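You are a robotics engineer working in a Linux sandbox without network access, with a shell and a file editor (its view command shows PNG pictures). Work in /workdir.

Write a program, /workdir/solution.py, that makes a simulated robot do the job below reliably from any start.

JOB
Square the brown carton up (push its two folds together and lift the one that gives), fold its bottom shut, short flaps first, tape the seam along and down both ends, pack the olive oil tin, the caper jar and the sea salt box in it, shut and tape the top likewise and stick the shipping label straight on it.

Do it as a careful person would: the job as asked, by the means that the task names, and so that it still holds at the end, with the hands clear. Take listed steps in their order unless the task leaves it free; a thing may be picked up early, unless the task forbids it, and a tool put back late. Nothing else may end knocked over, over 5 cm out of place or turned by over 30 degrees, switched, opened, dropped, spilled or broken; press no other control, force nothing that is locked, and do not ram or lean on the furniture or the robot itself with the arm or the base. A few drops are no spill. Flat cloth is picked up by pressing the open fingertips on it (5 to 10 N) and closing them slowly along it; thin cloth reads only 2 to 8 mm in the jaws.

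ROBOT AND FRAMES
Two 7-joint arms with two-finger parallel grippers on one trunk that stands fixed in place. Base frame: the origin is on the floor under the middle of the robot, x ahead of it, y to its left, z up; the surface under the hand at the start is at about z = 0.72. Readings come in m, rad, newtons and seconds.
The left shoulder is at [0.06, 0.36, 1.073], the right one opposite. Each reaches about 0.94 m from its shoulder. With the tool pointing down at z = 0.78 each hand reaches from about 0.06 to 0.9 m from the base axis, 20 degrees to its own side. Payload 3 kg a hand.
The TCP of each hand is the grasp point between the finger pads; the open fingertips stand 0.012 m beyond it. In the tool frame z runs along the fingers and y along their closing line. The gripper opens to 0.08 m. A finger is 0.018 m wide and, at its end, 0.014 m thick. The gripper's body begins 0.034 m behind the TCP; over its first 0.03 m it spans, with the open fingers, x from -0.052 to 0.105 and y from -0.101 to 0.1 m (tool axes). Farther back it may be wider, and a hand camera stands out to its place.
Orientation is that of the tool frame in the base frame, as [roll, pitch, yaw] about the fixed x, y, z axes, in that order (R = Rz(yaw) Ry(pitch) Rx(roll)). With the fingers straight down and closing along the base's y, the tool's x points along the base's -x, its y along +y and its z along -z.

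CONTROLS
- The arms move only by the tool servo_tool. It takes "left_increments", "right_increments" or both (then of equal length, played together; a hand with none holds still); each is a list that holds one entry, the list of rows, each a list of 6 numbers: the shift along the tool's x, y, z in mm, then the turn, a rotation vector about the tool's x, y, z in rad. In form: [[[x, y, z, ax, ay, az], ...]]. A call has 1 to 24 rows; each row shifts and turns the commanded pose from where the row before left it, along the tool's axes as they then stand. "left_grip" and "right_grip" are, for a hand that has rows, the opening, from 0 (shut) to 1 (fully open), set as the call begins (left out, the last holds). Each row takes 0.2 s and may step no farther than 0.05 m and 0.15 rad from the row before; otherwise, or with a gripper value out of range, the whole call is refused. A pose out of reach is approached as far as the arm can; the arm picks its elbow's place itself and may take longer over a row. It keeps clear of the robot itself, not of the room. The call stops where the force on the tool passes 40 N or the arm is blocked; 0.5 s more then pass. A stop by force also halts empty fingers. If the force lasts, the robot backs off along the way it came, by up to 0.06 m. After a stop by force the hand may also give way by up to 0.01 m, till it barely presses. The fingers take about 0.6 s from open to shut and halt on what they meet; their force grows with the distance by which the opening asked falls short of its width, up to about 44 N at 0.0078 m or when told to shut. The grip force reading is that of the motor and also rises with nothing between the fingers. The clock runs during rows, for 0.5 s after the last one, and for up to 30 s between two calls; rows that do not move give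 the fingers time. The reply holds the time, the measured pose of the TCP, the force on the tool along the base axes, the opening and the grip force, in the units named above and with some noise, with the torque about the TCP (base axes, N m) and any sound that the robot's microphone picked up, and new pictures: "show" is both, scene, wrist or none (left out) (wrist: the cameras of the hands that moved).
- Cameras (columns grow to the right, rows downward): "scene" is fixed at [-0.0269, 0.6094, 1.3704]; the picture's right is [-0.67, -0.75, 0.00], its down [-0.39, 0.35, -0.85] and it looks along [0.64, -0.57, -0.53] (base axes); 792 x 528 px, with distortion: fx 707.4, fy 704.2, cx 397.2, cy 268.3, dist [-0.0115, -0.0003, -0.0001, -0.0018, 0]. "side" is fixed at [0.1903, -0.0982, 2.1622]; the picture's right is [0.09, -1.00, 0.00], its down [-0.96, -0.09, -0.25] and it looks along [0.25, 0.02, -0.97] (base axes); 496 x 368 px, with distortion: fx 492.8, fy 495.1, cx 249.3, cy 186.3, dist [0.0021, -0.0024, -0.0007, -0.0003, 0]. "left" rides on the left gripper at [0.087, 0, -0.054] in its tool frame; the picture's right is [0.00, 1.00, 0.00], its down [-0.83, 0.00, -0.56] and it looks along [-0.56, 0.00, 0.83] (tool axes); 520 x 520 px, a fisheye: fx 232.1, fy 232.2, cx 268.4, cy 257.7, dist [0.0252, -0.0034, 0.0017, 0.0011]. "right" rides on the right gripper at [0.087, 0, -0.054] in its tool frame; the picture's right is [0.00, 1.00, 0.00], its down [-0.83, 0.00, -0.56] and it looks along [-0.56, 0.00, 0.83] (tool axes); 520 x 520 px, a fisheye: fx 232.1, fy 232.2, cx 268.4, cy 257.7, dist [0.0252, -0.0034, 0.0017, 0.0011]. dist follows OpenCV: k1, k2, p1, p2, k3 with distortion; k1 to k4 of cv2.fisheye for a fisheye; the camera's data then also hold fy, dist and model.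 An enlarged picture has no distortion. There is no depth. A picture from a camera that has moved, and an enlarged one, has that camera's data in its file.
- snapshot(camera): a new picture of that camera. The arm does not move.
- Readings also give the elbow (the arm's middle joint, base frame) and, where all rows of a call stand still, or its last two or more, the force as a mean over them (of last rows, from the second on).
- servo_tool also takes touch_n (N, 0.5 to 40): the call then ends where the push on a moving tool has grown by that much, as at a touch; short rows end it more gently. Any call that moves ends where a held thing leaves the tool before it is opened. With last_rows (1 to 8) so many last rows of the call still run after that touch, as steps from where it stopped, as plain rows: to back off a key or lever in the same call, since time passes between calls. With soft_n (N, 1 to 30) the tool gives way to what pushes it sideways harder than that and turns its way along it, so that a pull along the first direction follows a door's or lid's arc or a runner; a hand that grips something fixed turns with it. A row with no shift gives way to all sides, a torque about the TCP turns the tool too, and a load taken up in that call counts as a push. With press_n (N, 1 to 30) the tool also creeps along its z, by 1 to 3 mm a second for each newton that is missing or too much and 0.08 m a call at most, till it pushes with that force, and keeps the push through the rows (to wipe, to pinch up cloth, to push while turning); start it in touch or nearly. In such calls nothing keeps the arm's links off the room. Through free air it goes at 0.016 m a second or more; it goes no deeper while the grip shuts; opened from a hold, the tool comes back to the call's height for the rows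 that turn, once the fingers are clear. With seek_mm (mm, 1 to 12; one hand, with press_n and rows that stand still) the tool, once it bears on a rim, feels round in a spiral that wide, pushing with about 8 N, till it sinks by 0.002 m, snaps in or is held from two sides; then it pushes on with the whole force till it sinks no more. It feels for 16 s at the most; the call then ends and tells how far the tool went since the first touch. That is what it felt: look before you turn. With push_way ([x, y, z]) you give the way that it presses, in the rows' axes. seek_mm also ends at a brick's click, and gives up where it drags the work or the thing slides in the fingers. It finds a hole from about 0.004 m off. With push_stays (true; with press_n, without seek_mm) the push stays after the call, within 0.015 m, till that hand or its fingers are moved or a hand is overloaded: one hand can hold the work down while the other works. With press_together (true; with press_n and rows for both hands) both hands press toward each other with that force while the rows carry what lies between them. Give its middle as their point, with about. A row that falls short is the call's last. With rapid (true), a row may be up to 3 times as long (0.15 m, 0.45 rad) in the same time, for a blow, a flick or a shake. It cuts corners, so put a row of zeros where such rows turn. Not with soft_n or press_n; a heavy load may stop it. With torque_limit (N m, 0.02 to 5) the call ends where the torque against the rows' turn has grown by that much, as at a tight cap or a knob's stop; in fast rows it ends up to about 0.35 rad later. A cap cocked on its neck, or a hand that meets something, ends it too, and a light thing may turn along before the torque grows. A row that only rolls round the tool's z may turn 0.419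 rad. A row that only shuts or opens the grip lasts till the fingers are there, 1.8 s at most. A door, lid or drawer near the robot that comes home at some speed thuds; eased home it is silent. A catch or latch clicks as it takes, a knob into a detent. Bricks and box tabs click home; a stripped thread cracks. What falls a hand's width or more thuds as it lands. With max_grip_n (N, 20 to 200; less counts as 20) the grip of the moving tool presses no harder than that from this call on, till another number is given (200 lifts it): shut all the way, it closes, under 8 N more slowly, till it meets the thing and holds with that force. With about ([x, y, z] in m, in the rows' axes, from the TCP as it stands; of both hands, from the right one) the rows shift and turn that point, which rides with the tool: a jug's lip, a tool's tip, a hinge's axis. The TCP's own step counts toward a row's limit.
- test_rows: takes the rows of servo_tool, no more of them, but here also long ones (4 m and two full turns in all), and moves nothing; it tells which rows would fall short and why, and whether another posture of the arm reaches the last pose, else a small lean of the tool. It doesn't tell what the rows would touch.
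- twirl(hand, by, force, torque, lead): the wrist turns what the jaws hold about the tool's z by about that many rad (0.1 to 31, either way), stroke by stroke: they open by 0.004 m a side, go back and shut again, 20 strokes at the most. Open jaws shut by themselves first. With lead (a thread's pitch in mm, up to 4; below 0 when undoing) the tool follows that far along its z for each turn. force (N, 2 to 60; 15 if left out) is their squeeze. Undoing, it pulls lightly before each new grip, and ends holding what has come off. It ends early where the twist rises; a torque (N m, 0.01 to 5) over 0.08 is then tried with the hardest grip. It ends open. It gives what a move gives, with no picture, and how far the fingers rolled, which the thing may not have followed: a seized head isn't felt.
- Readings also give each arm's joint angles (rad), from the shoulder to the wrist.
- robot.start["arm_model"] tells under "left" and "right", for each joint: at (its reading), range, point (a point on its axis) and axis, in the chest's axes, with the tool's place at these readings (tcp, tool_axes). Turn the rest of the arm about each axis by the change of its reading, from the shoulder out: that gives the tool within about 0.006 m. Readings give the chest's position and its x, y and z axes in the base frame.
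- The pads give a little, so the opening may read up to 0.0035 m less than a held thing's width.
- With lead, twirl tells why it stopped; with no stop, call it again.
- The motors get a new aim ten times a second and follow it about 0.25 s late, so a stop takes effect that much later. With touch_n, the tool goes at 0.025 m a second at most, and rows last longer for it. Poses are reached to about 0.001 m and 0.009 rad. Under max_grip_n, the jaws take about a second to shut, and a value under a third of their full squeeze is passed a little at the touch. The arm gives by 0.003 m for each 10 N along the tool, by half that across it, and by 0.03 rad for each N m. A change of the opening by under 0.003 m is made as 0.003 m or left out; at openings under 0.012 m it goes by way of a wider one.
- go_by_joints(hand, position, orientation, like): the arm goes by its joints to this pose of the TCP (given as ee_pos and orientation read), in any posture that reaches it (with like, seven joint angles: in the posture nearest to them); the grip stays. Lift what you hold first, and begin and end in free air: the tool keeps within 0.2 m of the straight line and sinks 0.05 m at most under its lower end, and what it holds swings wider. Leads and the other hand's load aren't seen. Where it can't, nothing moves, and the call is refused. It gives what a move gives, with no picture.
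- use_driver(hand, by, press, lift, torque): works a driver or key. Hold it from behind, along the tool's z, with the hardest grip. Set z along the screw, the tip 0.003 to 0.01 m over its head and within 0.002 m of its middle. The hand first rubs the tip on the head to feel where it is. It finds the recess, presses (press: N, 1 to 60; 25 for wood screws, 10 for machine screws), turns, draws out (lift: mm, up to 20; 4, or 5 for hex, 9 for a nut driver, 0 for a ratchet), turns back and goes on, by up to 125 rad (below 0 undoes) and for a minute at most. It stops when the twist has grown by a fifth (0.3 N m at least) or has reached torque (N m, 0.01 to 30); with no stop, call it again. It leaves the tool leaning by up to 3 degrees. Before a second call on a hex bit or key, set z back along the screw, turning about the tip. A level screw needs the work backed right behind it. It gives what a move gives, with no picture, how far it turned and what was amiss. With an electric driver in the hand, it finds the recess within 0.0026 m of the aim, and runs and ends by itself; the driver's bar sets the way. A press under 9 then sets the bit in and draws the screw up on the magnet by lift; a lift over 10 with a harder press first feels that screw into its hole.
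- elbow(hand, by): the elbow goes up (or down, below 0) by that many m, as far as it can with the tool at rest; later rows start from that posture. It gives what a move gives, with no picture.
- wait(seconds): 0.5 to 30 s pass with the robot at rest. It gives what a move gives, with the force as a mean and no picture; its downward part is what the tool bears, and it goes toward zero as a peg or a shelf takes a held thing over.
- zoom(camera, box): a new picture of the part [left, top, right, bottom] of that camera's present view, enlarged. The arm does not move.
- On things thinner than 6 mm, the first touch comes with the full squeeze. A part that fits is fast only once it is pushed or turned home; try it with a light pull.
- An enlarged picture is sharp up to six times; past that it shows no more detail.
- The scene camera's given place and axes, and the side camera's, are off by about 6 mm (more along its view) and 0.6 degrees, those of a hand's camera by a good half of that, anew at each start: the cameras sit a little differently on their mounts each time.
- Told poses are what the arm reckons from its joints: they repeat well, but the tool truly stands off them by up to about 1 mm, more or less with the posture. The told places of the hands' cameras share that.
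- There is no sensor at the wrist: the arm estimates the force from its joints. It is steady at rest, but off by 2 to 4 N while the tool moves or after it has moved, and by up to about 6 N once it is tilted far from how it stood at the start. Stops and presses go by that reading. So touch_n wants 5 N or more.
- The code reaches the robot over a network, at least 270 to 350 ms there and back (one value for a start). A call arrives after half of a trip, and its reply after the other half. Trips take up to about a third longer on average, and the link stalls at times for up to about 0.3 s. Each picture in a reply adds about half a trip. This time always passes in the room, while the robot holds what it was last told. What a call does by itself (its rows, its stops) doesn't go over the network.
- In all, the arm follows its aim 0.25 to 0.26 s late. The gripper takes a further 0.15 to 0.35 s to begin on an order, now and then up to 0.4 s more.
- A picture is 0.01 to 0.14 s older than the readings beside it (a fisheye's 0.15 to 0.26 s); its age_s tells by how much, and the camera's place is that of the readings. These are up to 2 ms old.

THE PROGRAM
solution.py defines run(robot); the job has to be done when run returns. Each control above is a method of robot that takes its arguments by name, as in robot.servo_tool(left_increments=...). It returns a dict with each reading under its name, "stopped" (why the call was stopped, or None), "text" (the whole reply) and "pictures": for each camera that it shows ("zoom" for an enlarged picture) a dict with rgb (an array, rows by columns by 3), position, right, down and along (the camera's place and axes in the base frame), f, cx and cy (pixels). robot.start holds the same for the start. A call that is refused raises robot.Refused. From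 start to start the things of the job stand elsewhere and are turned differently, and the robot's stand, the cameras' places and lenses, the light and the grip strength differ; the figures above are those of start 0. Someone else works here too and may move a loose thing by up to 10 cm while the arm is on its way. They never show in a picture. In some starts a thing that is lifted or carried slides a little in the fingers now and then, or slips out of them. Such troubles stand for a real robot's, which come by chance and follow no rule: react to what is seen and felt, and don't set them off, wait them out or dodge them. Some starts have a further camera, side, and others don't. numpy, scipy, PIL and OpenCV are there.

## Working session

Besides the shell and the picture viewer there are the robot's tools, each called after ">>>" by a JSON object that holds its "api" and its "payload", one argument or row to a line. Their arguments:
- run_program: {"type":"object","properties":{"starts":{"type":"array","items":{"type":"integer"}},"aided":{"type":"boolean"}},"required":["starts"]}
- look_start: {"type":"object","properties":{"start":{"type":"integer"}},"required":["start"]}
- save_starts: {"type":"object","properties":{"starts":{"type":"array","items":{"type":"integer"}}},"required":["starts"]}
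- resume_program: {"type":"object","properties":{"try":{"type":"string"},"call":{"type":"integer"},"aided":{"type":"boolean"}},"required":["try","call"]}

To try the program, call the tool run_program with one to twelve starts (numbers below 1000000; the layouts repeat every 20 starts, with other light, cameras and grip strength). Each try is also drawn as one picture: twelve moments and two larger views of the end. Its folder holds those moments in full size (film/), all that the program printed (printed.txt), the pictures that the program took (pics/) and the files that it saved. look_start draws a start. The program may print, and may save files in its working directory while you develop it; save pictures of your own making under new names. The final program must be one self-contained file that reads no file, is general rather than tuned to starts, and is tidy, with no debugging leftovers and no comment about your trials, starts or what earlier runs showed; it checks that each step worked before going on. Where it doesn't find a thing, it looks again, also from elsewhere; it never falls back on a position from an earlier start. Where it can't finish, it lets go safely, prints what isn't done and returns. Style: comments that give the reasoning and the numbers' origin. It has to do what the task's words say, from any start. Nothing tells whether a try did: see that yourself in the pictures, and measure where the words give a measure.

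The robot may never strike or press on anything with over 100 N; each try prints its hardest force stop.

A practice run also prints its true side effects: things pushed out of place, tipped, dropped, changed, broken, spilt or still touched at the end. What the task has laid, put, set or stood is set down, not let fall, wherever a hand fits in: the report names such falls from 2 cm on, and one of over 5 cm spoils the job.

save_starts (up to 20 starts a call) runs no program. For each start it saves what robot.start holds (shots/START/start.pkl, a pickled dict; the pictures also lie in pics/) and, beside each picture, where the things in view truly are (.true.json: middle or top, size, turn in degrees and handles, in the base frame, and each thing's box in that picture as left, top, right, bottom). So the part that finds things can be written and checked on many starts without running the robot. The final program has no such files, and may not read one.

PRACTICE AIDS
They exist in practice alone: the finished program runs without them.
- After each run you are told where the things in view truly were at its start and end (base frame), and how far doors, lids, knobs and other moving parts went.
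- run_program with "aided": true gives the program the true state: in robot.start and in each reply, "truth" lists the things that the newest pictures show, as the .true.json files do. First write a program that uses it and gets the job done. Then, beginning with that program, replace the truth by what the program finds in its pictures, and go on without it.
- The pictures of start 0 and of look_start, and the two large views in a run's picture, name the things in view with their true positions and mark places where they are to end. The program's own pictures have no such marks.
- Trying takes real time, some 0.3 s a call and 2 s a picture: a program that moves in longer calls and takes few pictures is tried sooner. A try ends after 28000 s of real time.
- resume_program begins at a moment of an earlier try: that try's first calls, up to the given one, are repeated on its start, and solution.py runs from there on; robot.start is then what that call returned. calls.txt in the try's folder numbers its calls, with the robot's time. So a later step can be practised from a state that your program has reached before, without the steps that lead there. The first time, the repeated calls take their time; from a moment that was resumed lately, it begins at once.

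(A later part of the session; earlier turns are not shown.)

>>> {"api": "resume_program", "payload": {
  "try": "055_start5",
  "call": 328,
  "aided": true
}}

```text
start 5: the program ran to its end; ended at 865 s after 71 calls; force stops 0; side effects: none; picture: runs/059_start5/film.png
truly, at the start (base frame, m): brown carton middle [0.518, -0.125, 0.722], turned -90.0 degrees; olive oil tin middle [0.422, 0.16, 0.74], turned -38.0 degrees; brown carton inside top [0.473, -0.125, 0.793], turned -90.0 degrees; caper jar middle [0.596, 0.136, 0.753], turned -19.0 degrees; sea salt box middle [0.755, 0.088, 0.74], turned -99.0 degrees; shipping label middle [0.743, -0.045, 0.795], turned -90.0 degrees; brown carton back top flap middle [0.604, -0.265, 0.731], turned to 0.0 degrees (shut 90.0, open 0.0); brown carton back wall middle [0.518, -0.265, 0.731], turned to 178.0 degrees (shut 90.0, open 0.0); brown carton front top flap middle [0.604, -0.125, 0.722], turned to 0.0 degrees (shut 90.0, open 0.0); green lid middle [0.513, 0.265, 0.732], turned -90.0 degrees; brown carton right top flap middle [0.6, -0.3, 0.724], turned to -0.0 degrees (shut 90.0, open 0.0); brown carton left top flap middle [0.6, -0.09, 0.728], turned to 0.0 degrees (shut 90.0, open 0.0); blue lid middle [0.598, 0.265, 0.732], turned -90.0 degrees; brown carton right wall middle [0.518, -0.3, 0.724], turned to 2.0 degrees (shut 90.0, open 0.0); brown carton left wall middle [0.518, -0.09, 0.728], turned to 2.0 degrees (shut 90.0, open 0.0); black lid middle [0.428, 0.265, 0.732], turned -90.0 degrees
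truly, at the end (base frame, m): brown carton middle [0.526, -0.256, 0.772], turned -140.0 degrees; shipping label middle [0.456, -0.176, 0.825], turned -50.0 degrees; brown carton back top flap middle [0.455, -0.175, 0.823], turned to 90.2 degrees (shut 90.0, open 0.0); brown carton right top flap middle [0.425, -0.248, 0.819], turned to 89.9 degrees (shut 90.0, open 0.0); brown carton front top flap middle [0.503, -0.229, 0.823], turned to 90.2 degrees (shut 90.0, open 0.0); brown carton left top flap middle [0.534, -0.156, 0.819], turned to 89.9 degrees (shut 90.0, open 0.0); brown carton back wall middle [0.432, -0.148, 0.772], turned to 90.7 degrees (shut 90.0, open 0.0); brown carton right wall middle [0.398, -0.271, 0.772], turned to 89.3 degrees (shut 90.0, open 0.0); brown carton left wall middle [0.561, -0.132, 0.772], turned to 89.3 degrees (shut 90.0, open 0.0); red tape gun middle [0.551, -0.476, 0.749], turned 10.0 degrees; label feeder middle [0.768, -0.045, 0.757], turned -90.0 degrees
truly, parts that move: brown carton back top flap turns from 90 (shut) to 0 (open) degrees: 0 at the start, 0 to 90.3 on the way, 90.2 at the end; brown carton back wall turns from 90 (shut) to 0 (open) degrees: 178 at the start, 90.7 to 178 on the way, 90.7 at the end; brown carton front top flap turns from 90 (shut) to 0 (open) degrees: 0 at the start, 0 to 90.3 on the way, 90.2 at the end; brown carton right top flap turns from 90 (shut) to 0 (open) degrees: -0 at the start, -0 to 90 on the way, 89.9 at the end; brown carton left top flap turns from 90 (shut) to 0 (open) degrees: 0 at the start, 0 to 90 on the way, 89.9 at the end; brown carton right wall turns from 90 (shut) to 0 (open) degrees: 2 at the start, 2 to 89.3 on the way, 89.3 at the end; brown carton left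 wall turns from 90 (shut) to 0 (open) degrees: 2 at the start, 2 to 89.3 on the way, 89.3 at the end; brown carton back bottom flap turns from 90 (shut) to 0 (open) degrees: 90 at the start, 90 to 90 on the way, 90 at the end
```

```bash
cd /workdir; dev/L 200; dev/M 4 390 bl cl d0l d1l d2l el fl gl d2r fr gr hl
```

```text
/workdir/runs/059_start5
#3 joints l p(499,100,1100) e(-1,-1,0) a0.2 F(2.3,-1.0,0.9) o79.7
#6 at l p(696,-45,814) e(0,0,-0) a0.1 F(1.1,-3.7,-0.5) o39.7
    at {'centre': [0.743, -0.045, 0.796], 'yaw': -90.0, 'tilt': 0, 'foot_top_z': [0.795, 0.797]}
#10 pinch l p(696,-45,814) e(0,0,-0) a0.1 F(2.7,-3.3,1.0) o0.3
    pinched {'centre': [0.746, -0.045, 0.806], 'yaw': -90.0, 'tilt': 0, 'foot_top_z': [0.795, 0.817]}
#15 pull l p(616,-45,944) e(-0,0,0) a0.1 F(0.8,-3.0,0.3) o0.3
    pull {'centre': [0.653, -0.045, 0.908], 'yaw': -90.0, 'tilt': 47, 'foot_top_z': [0.868, 0.947]}
    over {'centre': [0.469, -0.165, 0.906], 'yaw': -50.0, 'tilt': 47, 'foot_top_z': [0.866, 0.946]}
#24 lay l p(440,-188,902) e(-1,-1,1) a0.1 F(-0.3,-1.8,-0.9) o0.3
    lay {'centre': [0.468, -0.165, 0.865], 'yaw': -50.0, 'tilt': 47, 'foot_top_z': [0.826, 0.905]}
#28 lay l p(426,-201,871) e(-0,-1,1) a0.3 F(0.4,-3.3,-0.2) o0.3
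    lay {'centre': [0.462, -0.171, 0.85], 'yaw': -50.0, 'tilt': 26, 'foot_top_z': [0.825, 0.875]}
#32 lay l p(427,-200,852) e(-1,-1,1) a0.2 F(-0.7,-2.1,0.2) o0.3
    lay {'centre': [0.462, -0.171, 0.841], 'yaw': -50.0, 'tilt': 1, 'foot_top_z': [0.824, 0.857]}
#36 open l p(427,-200,852) e(-1,-1,1) a0.2 F(-1.0,-2.5,0.6) o12.2
    open {'centre': [0.46, -0.172, 0.839], 'yaw': -50.0, 'tilt': 2, 'foot_top_z': [0.824, 0.854]}
#40 back l p(403,-220,855) e(-1,-1,1) a0.2 F(0.1,-1.4,0.6) o12.2
    back {'centre': [0.456, -0.176, 0.825], 'yaw': -50.0, 'tilt': 0, 'foot_top_z': [0.824, 0.825]}
    away {'centre': [0.456, -0.176, 0.825], 'yaw': -50.0, 'tilt': 0, 'foot_top_z': [0.824, 0.825]}
#51 press l p(484,-152,837) e(-1,-1,3) a0.1 F(0.0,-0.1,7.4) o30.7
    pressed {'centre': [0.456, -0.176, 0.825], 'yaw': -50.0, 'tilt': 0, 'foot_top_z': [0.825, 0.826]}
#57 press l p(455,-176,837) e(-1,-1,3) a0.0 F(-0.5,0.2,6.9) o30.7
    pressed {'centre': [0.456, -0.176, 0.825], 'yaw': -50.0, 'tilt': 0, 'foot_top_z': [0.825, 0.825]}
#63 press l p(433,-195,837) e(-0,-1,3) a0.0 F(-1.9,0.6,7.8) o30.7
    pressed {'centre': [0.456, -0.176, 0.825], 'yaw': -50.0, 'tilt': 0, 'foot_top_z': [0.825, 0.825]}
    end {'centre': [0.456, -0.176, 0.825], 'yaw': -50.0, 'tilt': 0, 'foot_top_z': [0.825, 0.825]}
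```

```bash
cd /workdir; ls; wc -l dev/*.py
```

```text
dev
pics
runs
shots
solution.py
start0
    52 dev/aik.py
    42 dev/col.py
    22 dev/e1.py
    18 dev/e10.py
    11 dev/e11.py
    22 dev/e12.py
    18 dev/e13.py
    36 dev/e14.py
    36 dev/e15.py
    22 dev/e16.py
    19 dev/e17.py
    26 dev/e18.py
    30 dev/e19.py
    32 dev/e2.py
    39 dev/e20.py
    39 dev/e21.py
    24 dev/e22.py
    17 dev/e23.py
    21 dev/e24.py
    15 dev/e25.py
    14 dev/e26.py
    10 dev/e27.py
    12 dev/e28.py
    18 dev/e29.py
    41 dev/e3.py
    24 dev/e30.py
     7 dev/e31.py
    11 dev/e32.py
     4 dev/e33.py
    14 dev/e34.py
    11 dev/e35.py
    23 dev/e36.py
    26 dev/e37.py
    11 dev/e38.py
    16 dev/e39.py
    32 dev/e4.py
    13 dev/e40.py
    10 dev/e41.py
    20 dev/e42.py
    26 dev/e43.py
    18 dev/e5.py
    32 dev/e6.py
    21 dev/e7.py
    38 dev/e8.py
    22 dev/e9.py
    49 dev/kin.py
   151 dev/lib0.py
    94 dev/lib1.py
    29 dev/lib2.py
    47 dev/lib3.py
    62 dev/lib4.py
    18 dev/ortho.py
     7 dev/s1.py
    22 dev/s2.py
    29 dev/s3.py
    12 dev/s4.py
    14 dev/s5.py
    23 dev/s6.py
    46 dev/s7.py
    20 dev/s8.py
    32 dev/s9.py
    15 dev/tab.py
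  1685 total
```

```bash
cd /workdir/dev; cat lib0.py lib1.py
```

```text
import numpy as np, cv2, json, math
from scipy.spatial.transform import Rotation as Rot
np.set_printoptions(precision=4, suppress=True, linewidth=150)
_LOG=[]
def print(*a):
    if not _LOG: _LOG.append(open('log.txt','w'))
    _LOG[0].write(' '.join(str(x) for x in a)+'\n'); _LOG[0].flush()
def A(*a): return np.array(a, float)
def fm(v,k=0): return '('+','.join(f'{x:.{k}f}' for x in v)+')'
def unit(v): v=np.asarray(v,float); return v/np.linalg.norm(v)
def rot(axis, deg): return Rot.from_rotvec(unit(axis)*np.radians(deg)).as_matrix()
X,Y,Z=np.eye(3)
def frame(z, x):
    z=unit(z); x=unit(np.asarray(x,float)-z*np.dot(x,z)); return np.c_[x,np.cross(z,x),z]
DOWN=frame(-Z,-X)
def down(yaw): return rot(Z,yaw)@DOWN
class Abort(Exception): pass
def run(robot):
    try: main(Bot(robot))
    except Abort: print('ABORT')
class Bot:
    def __init__(s, robot):
        s.r=robot; s.last={}; s.truth={}; s.cmd={}; s.n=-1
        s.take(robot.start)
        if 'left_ee_pos' not in s.last: s.take(robot.wait(seconds=0.5))
        for h in ('left','right'): s.cmd[h]=s.pose(h)
    def take(s, r):
        s.n+=1
        s.last.update({k:v for k,v in r.items() if k not in('pictures',)})
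        if 'left_joint angles' in r:
            with open('q.txt','a') as f: f.write(f"{s.n} L{fm(s.q('left'),2)} {fm(s.pose('left')[0],2)} R{fm(s.q('right'),2)} {fm(s.pose('right')[0],2)}\n")
        for t in r.get('truth',[]) or []: s.truth[t['name']]=t
        return r
    def pose(s,h): return np.array(s.last[h+'_ee_pos']), Rot.from_euler('xyz',s.last[h+'_orientation']).as_matrix()
    def force(s,h): return np.array(s.last[h+'_contact_force'])
    def q(s,h): return np.array(s.last[h+'_joint angles'])
    def rows(s,h,poses):
        p,R=s.cmd[h]; out=[]
        for p2,R2 in poses:
            out.append([*(R.T@(p2-p)*1000), *Rot.from_matrix(R.T@R2).as_rotvec()]); p,R=p2,R2
        return [[float(v) for v in r] for r in out]
    def move(s, left=None, right=None, step=0.045, turn=0.14, gl=None, gr=None, hold=0, tag='', ok=False, **kw):
        ways={h:(w if isinstance(w,list) else [w]) for h,w in (('left',left),('right',right)) if w is not None}
        n=max(len(w) for w in ways.values())
        ways={h:w+[w[-1]]*(n-len(w)) for h,w in ways.items()}
        cur={h:s.cmd[h] for h in ways}; P={h:[] for h in ways}
        for i in range(n):
            k=1; seg={}
            for h in ways:
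                p,R=ways[h][i]; p=np.asarray(p,float); p0,R0=cur[h]
                if R is None: R=R0
                rv=Rot.from_matrix(R0.T@R).as_rotvec(); seg[h]=(p0,R0,p,rv); cur[h]=(p,R)
                k=max(k,math.ceil(np.linalg.norm(p-p0)/step-1e-6),math.ceil(np.linalg.norm(rv)/turn-1e-6))
            for h,(p0,R0,p,rv) in seg.items():
                P[h]+=[(p0+(p-p0)*j/k,R0@Rot.from_rotvec(rv*j/k).as_matrix()) for j in range(1,k+1)]
        for h in P: P[h]+=[P[h][-1]]*hold
        N=len(next(iter(P.values()))); show=kw.pop('show',None)
        for a in range(0,N,24):
            args=dict(kw)
            for h in P: args[h+'_increments']=[s.rows(h,P[h][a:a+24])]
            if gl is not None: args['left_grip']=gl/0.08
            if gr is not None: args['right_grip']=gr/0.08
            if show and a+24>=N: args['show']=show
            r=s.take(s.r.servo_tool(**args))
            for h in P: s.cmd[h]=P[h][a:a+24][-1]
            if a+24<N: s.say('',[],r)
            if r['stopped'] or 'press_n' in kw or 'soft_n' in kw or 'out of reach' in r['text']:
                if r['stopped']: print('  STOP',r['stopped'][:95])
                for h in P: s.cmd[h]=s.pose(h)
                if r['stopped'] or 'out of reach' in r['text']: break
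        bad=(r['stopped'] and 'touch_n' not in kw) or 'out of reach' in r['text']
        s.say(tag,list(P) if tag or bad else [],r)
        if bad and not ok:
            s.state('abort',('scene',),name='z'); print({h:s.q(h) for h in P}); raise Abort()
        return r
    def say(s,tag,hs,r=None):
        for h in hs:
            p,R=s.pose(h); e=(p-s.cmd[h][0])*1000; ea=np.degrees(Rot.from_matrix(R@s.cmd[h][1].T).as_rotvec())
            print(f"#{s.n} {tag} {h[0]} p{fm(p*1000,0)} e{fm(e,0)} a{np.linalg.norm(ea):.1f} F{fm(s.force(h),1)} o{s.last[h+'_opening']*1000:.1f}")
        if r is not None:
            ex=[l for l in r['text'].split('\n') if not l.startswith(('clock','left_','right_','chest','stop')) and 'joints allow' not in l]
            if ex: print('   ',s.n,ex,*([fm(s.q(h),2) for h in s.cmd] if 'leant' in r['text'] else []))
    def joints(s,h,P,like):
        r=s.take(s.r.go_by_joints(hand=h,position=[float(v) for v in P[0]],orientation=[float(v) for v in Rot.from_matrix(P[1]).as_euler('xyz')],like=[float(v) for v in like]))
        s.cmd[h]=P; s.say('joints',[h],r); return r
    def grip(s,h,w,**kw):
        return s.move(**{h:s.cmd[h], 'g'+h[0]:w},**kw)
    def zoom(s,cam,box,name=None):
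        p=s.take(s.r.zoom(camera=cam,box=[int(b) for b in box]))['pictures']['zoom']
        if name: save(p,name)
        return p
    def snap(s,cam,name=None):
        p=s.take(s.r.snapshot(camera=cam))['pictures'][cam]
        if name: save(p,name)
        return p
    def state(s,tag='',cams=('scene',),name=None):
        s.truth={}
        for c in cams: s.snap(c,name and name+'_'+c)
        t=s.truth.get('brown carton'); o=f'   [{tag}] '
        if t: o+=f"C{fm(np.array(t['centre'])*1000)} yaw{t['yaw']} tilt{t['tilt']} "
        for k in sorted(s.truth):
            if 'now' in s.truth[k] and 'carton' in k and abs(s.truth[k]['now'])>0.5: o+=''.join(w[0] if w!='back' else 'k' for w in k.split()[2:])+f"={s.truth[k]['now']:.1f} "
        print(o)
def save(p,name):
    cv2.imwrite(name+'.png',p['rgb'][...,::-1])
    json.dump({k:(np.asarray(v).tolist()) for k,v in p.items() if k!='rgb'},open(name+'.json','w'))
def load(name):
    p=json.load(open(name+'.json')); p['rgb']=cv2.imread(name+'.png')[...,::-1].copy(); return p
def project(c,P):
    P=np.asarray(P,float); v=(P-np.array(c['position']))@np.array([c['right'],c['down'],c['along']]).T
    x,y,z=v[...,0],v[...,1],v[...,2]; m=c.get('model')
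    if m=='fisheye':
        r=np.hypot(x,y)+1e-12; t=np.arctan2(r,z); k=c['dist']; d=t*(1+k[0]*t**2+k[1]*t**4+k[2]*t**6+k[3]*t**8); x,y=x/r*d,y/r*d
    else:
        x,y=x/z,y/z
        if m=='radial':
            k1,k2,p1,p2,k3=c['dist']; r2=x*x+y*y; g=1+k1*r2+k2*r2**2+k3*r2**3
            x,y=x*g+2*p1*x*y+p2*(r2+2*x*x), y*g+p1*(r2+2*y*y)+2*p2*x*y
    return np.stack([c['f']*x+c['cx'],c.get('fy',c['f'])*y+c['cy']],-1)
def rays(c,uv):
    uv=np.asarray(uv,float); x=(uv[...,0]-c['cx'])/c['f']; y=(uv[...,1]-c['cy'])/c.get('fy',c['f'])
    if c.get('model')=='fisheye':
        d=np.hypot(x,y)+1e-12; t=d.copy(); k=c['dist']
        for _ in range(8): t=d/(1+k[0]*t**2+k[1]*t**4+k[2]*t**6+k[3]*t**8)
        v=np.stack([x/d*np.sin(t),y/d*np.sin(t),np.cos(t)],-1)
    else: v=np.stack([x,y,np.ones_like(x)],-1)
    v=v@np.array([c['right'],c['down'],c['along']]); return v/np.linalg.norm(v,axis=-1,keepdims=True)
def onz(c,uv,z):
    v=rays(c,uv); o=np.array(c['position']); return o+v*((z-o[2])/v[...,2])[...,None]
CAM=A(0.087,0,-0.054); CAMA=A(-0.562,0,0.827)
def campose(pos, along, xhint):
    """tool pose that puts the hand camera at pos looking along; xhint ~ tool x"""
    C=frame(along,xhint); R=C@frame(CAMA,X).T
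    return np.asarray(pos)-R@CAM, R
T=0.72
def fingerpts(w):
    return np.array([[x,s*(w/2+y),z] for s in (1,-1) for x,y,z in [(a,b,0.012) for a in (-.009,.009) for b in (0,.014)]])
def touch(R,P,n,w=0.0):
    """TCP position at which the fingertips' foremost point along -n lies at P"""
    F=fingerpts(w)@R.T; m=F.mean(0); return P-m+n*(m@n-(F@n).min())
def cartonpose(b):
    t=b.truth; f=np.array(t['brown carton']['centre']); k=np.array(t['brown carton back wall']['centre'])
    return (f+k)/2, t['brown carton']['yaw']
def touch1(R,P,n,w,toward):
    """like touch, with only the finger that lies toward the given direction"""
    F=fingerpts(w); s=np.sign(R[:,1]@toward); F=F[F[:,1]*s>0]@R.T; m=F.mean(0); return P-m+n*(m@n-(F@n).min())
def up(P,z): return (P[0]+Z*z,P[1])
ROLLER=A(0.225,-0.032,0); TG=A(0.03,0,0.002); G0=np.c_[-Z,X,-Y]
def gunpose(P,lean,C):
    Gw=C@rot(Y,-lean)@G0
    return P+Gw@(TG-ROLLER),Gw@DOWN
def swing(z):
    a=np.cross(-Z,z); s=np.linalg.norm(a)
    return np.eye(3) if s<1e-9 else rot(a,np.degrees(np.arctan2(s,-z[2])))
def twist(h,R):
    M=swing(R[:,2]).T@R@DOWN.T; mid=60 if h=='right' else -80
    return (np.degrees(np.arctan2(M[1,0],M[0,0]))-mid+180)%360-180+mid
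def route(h,a,c):
    (p0,R0),(p1,R1)=a,c; t0,t1=twist(h,R0),twist(h,R1)
    s0,s1=[Rot.from_matrix(swing(R[:,2])).as_rotvec() for R in (R0,R1)]
    n=int((abs(t1-t0)+np.degrees(np.linalg.norm(s1-s0)))/7.5)+1
    return [(p0+(p1-p0)*k,Rot.from_rotvec(s0+(s1-s0)*k).as_matrix()@down(t0+(t1-t0)*k)) for k in np.linspace(0,1,n+1)[1:]]
def go(b,h,*poses,**kw):
    way=[]; a=b.cmd[h]
    for c in poses: way+=route(h,a,c); a=c
    return b.move(**{h:way},**kw)
def shift(P,d): return (P[0]+d,P[1])
TH=0.0037; FL=0.0705
class Box:
    def __init__(s,c,yaw,top): s.o=A(c[0],c[1],top); s.C=rot(Z,yaw); s.yaw=yaw
    def at(s,*p): return s.o+s.C@A(*p)
def locate(b,top,name=None,cams=('scene','left')):
    b.state('loc',cams,name=name); c,yaw=cartonpose(b); return Box(c,(yaw+60)%180-60,top)
def short_pose(k,s,al,back=0,lean=25):
    C=k.C; r=np.interp(al,[0,90,120,150,160],[.055,.055,.05,.044,.043])
    R=C@rot(Y,s*lean)@frame(-Z,-s*Y); n=C@rot(Y,-s*al)@(s*X); u=C@rot(Y,-s*al)@Z
    return touch1(R,k.at(s*0.105,s*0.01,-.004)+n*(TH+back)+u*r,n,0.08,-s*C[:,0]),R
def fold_short(b,k,amax,a0=0):
    S=lambda s,*a:short_pose(k,s,*a)
    go(b,'left',up(S(-1,a0,0.04),0.12),gl=0.08); go(b,'right',shift(up(S(1,a0,0.04),0.12),A(0.05,-0.15,0)),up(S(1,a0,0.04),0.12),gr=0.08)
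    b.move(left=S(-1,a0,0.03),right=S(1,a0,0.03))
    b.move(left=S(-1,a0),right=S(1,a0),step=0.005)
    for xs in (np.arange(a0+3,31,3),np.arange(35,amax+1,5)):
        r=b.move(left=[S(-1,x) for x in xs],right=[S(1,x) for x in xs],hold=2,tag='short'); b.state(cams=('left',))
        if r['stopped']: break
    xs=np.arange(amax-5,49,-8)
    b.move(left=[S(-1,x,0.002) for x in xs]+[up(S(-1,50),0.1)],right=[S(1,x,0.002) for x in xs]+[up(S(1,50),0.1)])
def edge(k,s,be,lift=0):
    C=k.C; lam=np.interp(be,[0,25,45,80],[20,35,35,55]); d=np.interp(be,[0,15,40,70,90],[.004,.004,.002,.001,.002])
    R=C@rot(X,-s*lam)@frame(-Z,s*Y); n=C@rot(X,s*be)@(s*Y); u=C@rot(X,s*be)@Z
    p=k.at(0,s*0.07,0)+n*TH+u*FL
    p=p-R@A(0,0,0.012) if be+lam<90 else p-u*np.interp(be,[55,80],[0.009,0.016])-R@A(0.009,0,0.012)
    return p+Z*(lift-d),R
def fold_long(b,k):
    C=k.C; y=C[:,1]; R=C@rot(X,-8)@frame(-Z,Y)
    hold=lambda z:(touch(R,k.at(0,0.028,z),Z,0.08),R)
    go(b,'right',shift(edge(k,-1,0,0.1),-y*0.14),gr=0.06)
    go(b,'left',hold(0.12),gl=0.08); b.move(left=hold(0.05),step=0.02); b.move(left=hold(-0.008),step=0.005,tag='hold')
    b.move(right=[shift(edge(k,-1,0,0.02),-y*0.05),edge(k,-1,0,0.015)]); b.move(right=edge(k,-1,0),step=0.003)
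    b.move(right=[edge(k,-1,x) for x in np.arange(2,39,2)],hold=2,tag='B38'); b.state(cams=('left',))
    b.move(left=[hold(0.07),shift(hold(0.12),y*0.04)],step=0.02)
    b.move(left=edge(k,1,0,0.012),gl=0.06); b.move(left=edge(k,1,0),step=0.003)
    b.move(left=[edge(k,1,x) for x in np.arange(2,39,2)],hold=2,tag='A38'); b.state(cams=('left',))
    xs=np.arange(41,93,3)
    b.move(left=[edge(k,1,x) for x in xs],right=[edge(k,-1,x) for x in xs],hold=2,tag='shut')
    xs=np.arange(85,44,-8)
    b.move(left=[edge(k,1,x,0.004) for x in xs]+[shift(edge(k,1,45,0.1),y*0.06)],right=[edge(k,-1,x,0.004) for x in xs]+[shift(edge(k,-1,45,0.1),-y*0.06)])
def gun_grip(og,yaw):
    G=rot(Z,yaw); return og+G@TG,G@DOWN
def take_gun(b,P):
    go(b,'right',up(P,0.3),up(P,0.06),gr=0.05); b.move(right=P,step=0.02); b.grip('right',0,hold=3,tag='gun')
    b.move(right=up(P,0.04),step=0.01); b.move(right=up(P,0.36),step=0.03)
def put_gun(b,P):
    go(b,'right',up(P,0.36),step=0.03,turn=0.1); b.move(right=up(P,0.02),step=0.03); b.move(right=P,step=0.004,hold=1,tag='gun down')
    b.grip('right',0.05,hold=2); b.move(right=up(P,0.3))
def tape_start(b,k):
    C=k.C; E=0.1087; r=0.012
    g=lambda x,z,lean:gunpose(k.at(x,0,z+TH),lean,C)
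    Rl=C@rot(Y,-25)@frame(-Z,-X); P=lambda z:(touch(Rl,k.at(-0.085,0,TH+z),Z,0.05),Rl)
    go(b,'right',(b.cmd['right'][0]+A(0.12,0,0),g(0,0,0)[1]),turn=0.1,step=0.03,tag='work')
    go(b,'left',P(0.12),gl=0.05); b.move(left=P(0.06),step=0.02); b.move(left=P(-0.006),step=0.005,hold=2,tag='holdboth')
    go(b,'right',shift(g(E+0.04,0.09,-10),-C[:,1]*0.15),g(E+0.04,0.09,-10),turn=0.1,step=0.03,tag='work')
    b.move(right=g(E+r+0.012,-0.055,-10),step=0.02)
    b.move(right=g(E+r-0.007,-0.055,-10),step=0.003,hold=2,tag='on')
    b.move(right=[g(E+r-0.007,0,-10)]+[g(E+(r-0.006)*np.cos(a),(r-0.004)*np.sin(a),-10+10*np.sin(a)) for a in np.linspace(0,np.pi/2,6)]+[g(0.05,r-0.004,0)],step=0.005,hold=2,tag='top')
    b.state(cams=('left',))
    b.move(left=P(0.06),step=0.01)
    Rl=C@rot(X,-40)@frame(-Z,Y); H=lambda z:(touch(Rl,k.at(0,0.055,TH+z),Z,0.08),Rl)
    go(b,'left',shift(P(0.08),C[:,1]*0.15),shift(H(0.06),C[:,1]*0.06),H(0.015),gl=0.08); b.move(left=H(-0.004),step=0.003,hold=2,tag='side')
    b.move(right=[g(-0.04,r-0.004,15),g(-E,r-0.004,40)],step=0.008,tag='edge')
    b.move(right=[g(-E-(r-0.006)*np.sin(a),(r-0.004)*np.cos(a),40+4*np.sin(a)) for a in np.linspace(0,np.pi/2,6)]+[g(-E-r+0.006,-0.055,44)],step=0.004,hold=2,tag='leg'); print(b.q('right'))
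    return g
def flap_pinch(k,s,x=0.0,lift=0):
    return k.at(x,s*(0.07+TH/2),FL-0.018+lift),k.C@DOWN
def shift_by_flap(b,h,k,k2,s):
    go(b,h,flap_pinch(k,s,0,0.1),**{'g'+h[0]:0.04}); b.move(**{h:flap_pinch(k,s)},step=0.02); b.grip(h,0,hold=2,tag='pinch')
    b.move(**{h:flap_pinch(k2,s,0,0.001)},step=0.015,turn=0.08,hold=1,tag='moved'); b.grip(h,0.04,hold=1); b.move(**{h:flap_pinch(k2,s,0,0.1)})
import re
def probe(b,left=None,right=None):
    ways={h:w for h,w in (('left',left),('right',right)) if w is not None}
    n=max(len(w) for w in ways.values()); ways={h:w+[w[-1]]*(n-len(w)) for h,w in ways.items()}
    return b.r.test_rows(**{h+'_increments':[b.rows(h,w)] for h,w in ways.items()})
def look_end(b,k,s,name):
    C=k.C; cp=k.at(s*0.22,0.10,0.03); V=campose(cp,k.at(s*0.11,0,-0.04)-cp,C@A(0,0,-1))
    go(b,'left',(V[0]+C@A(0,0.1,0.08),V[1]),V); b.zoom('left',[130,130,390,390],name)
```

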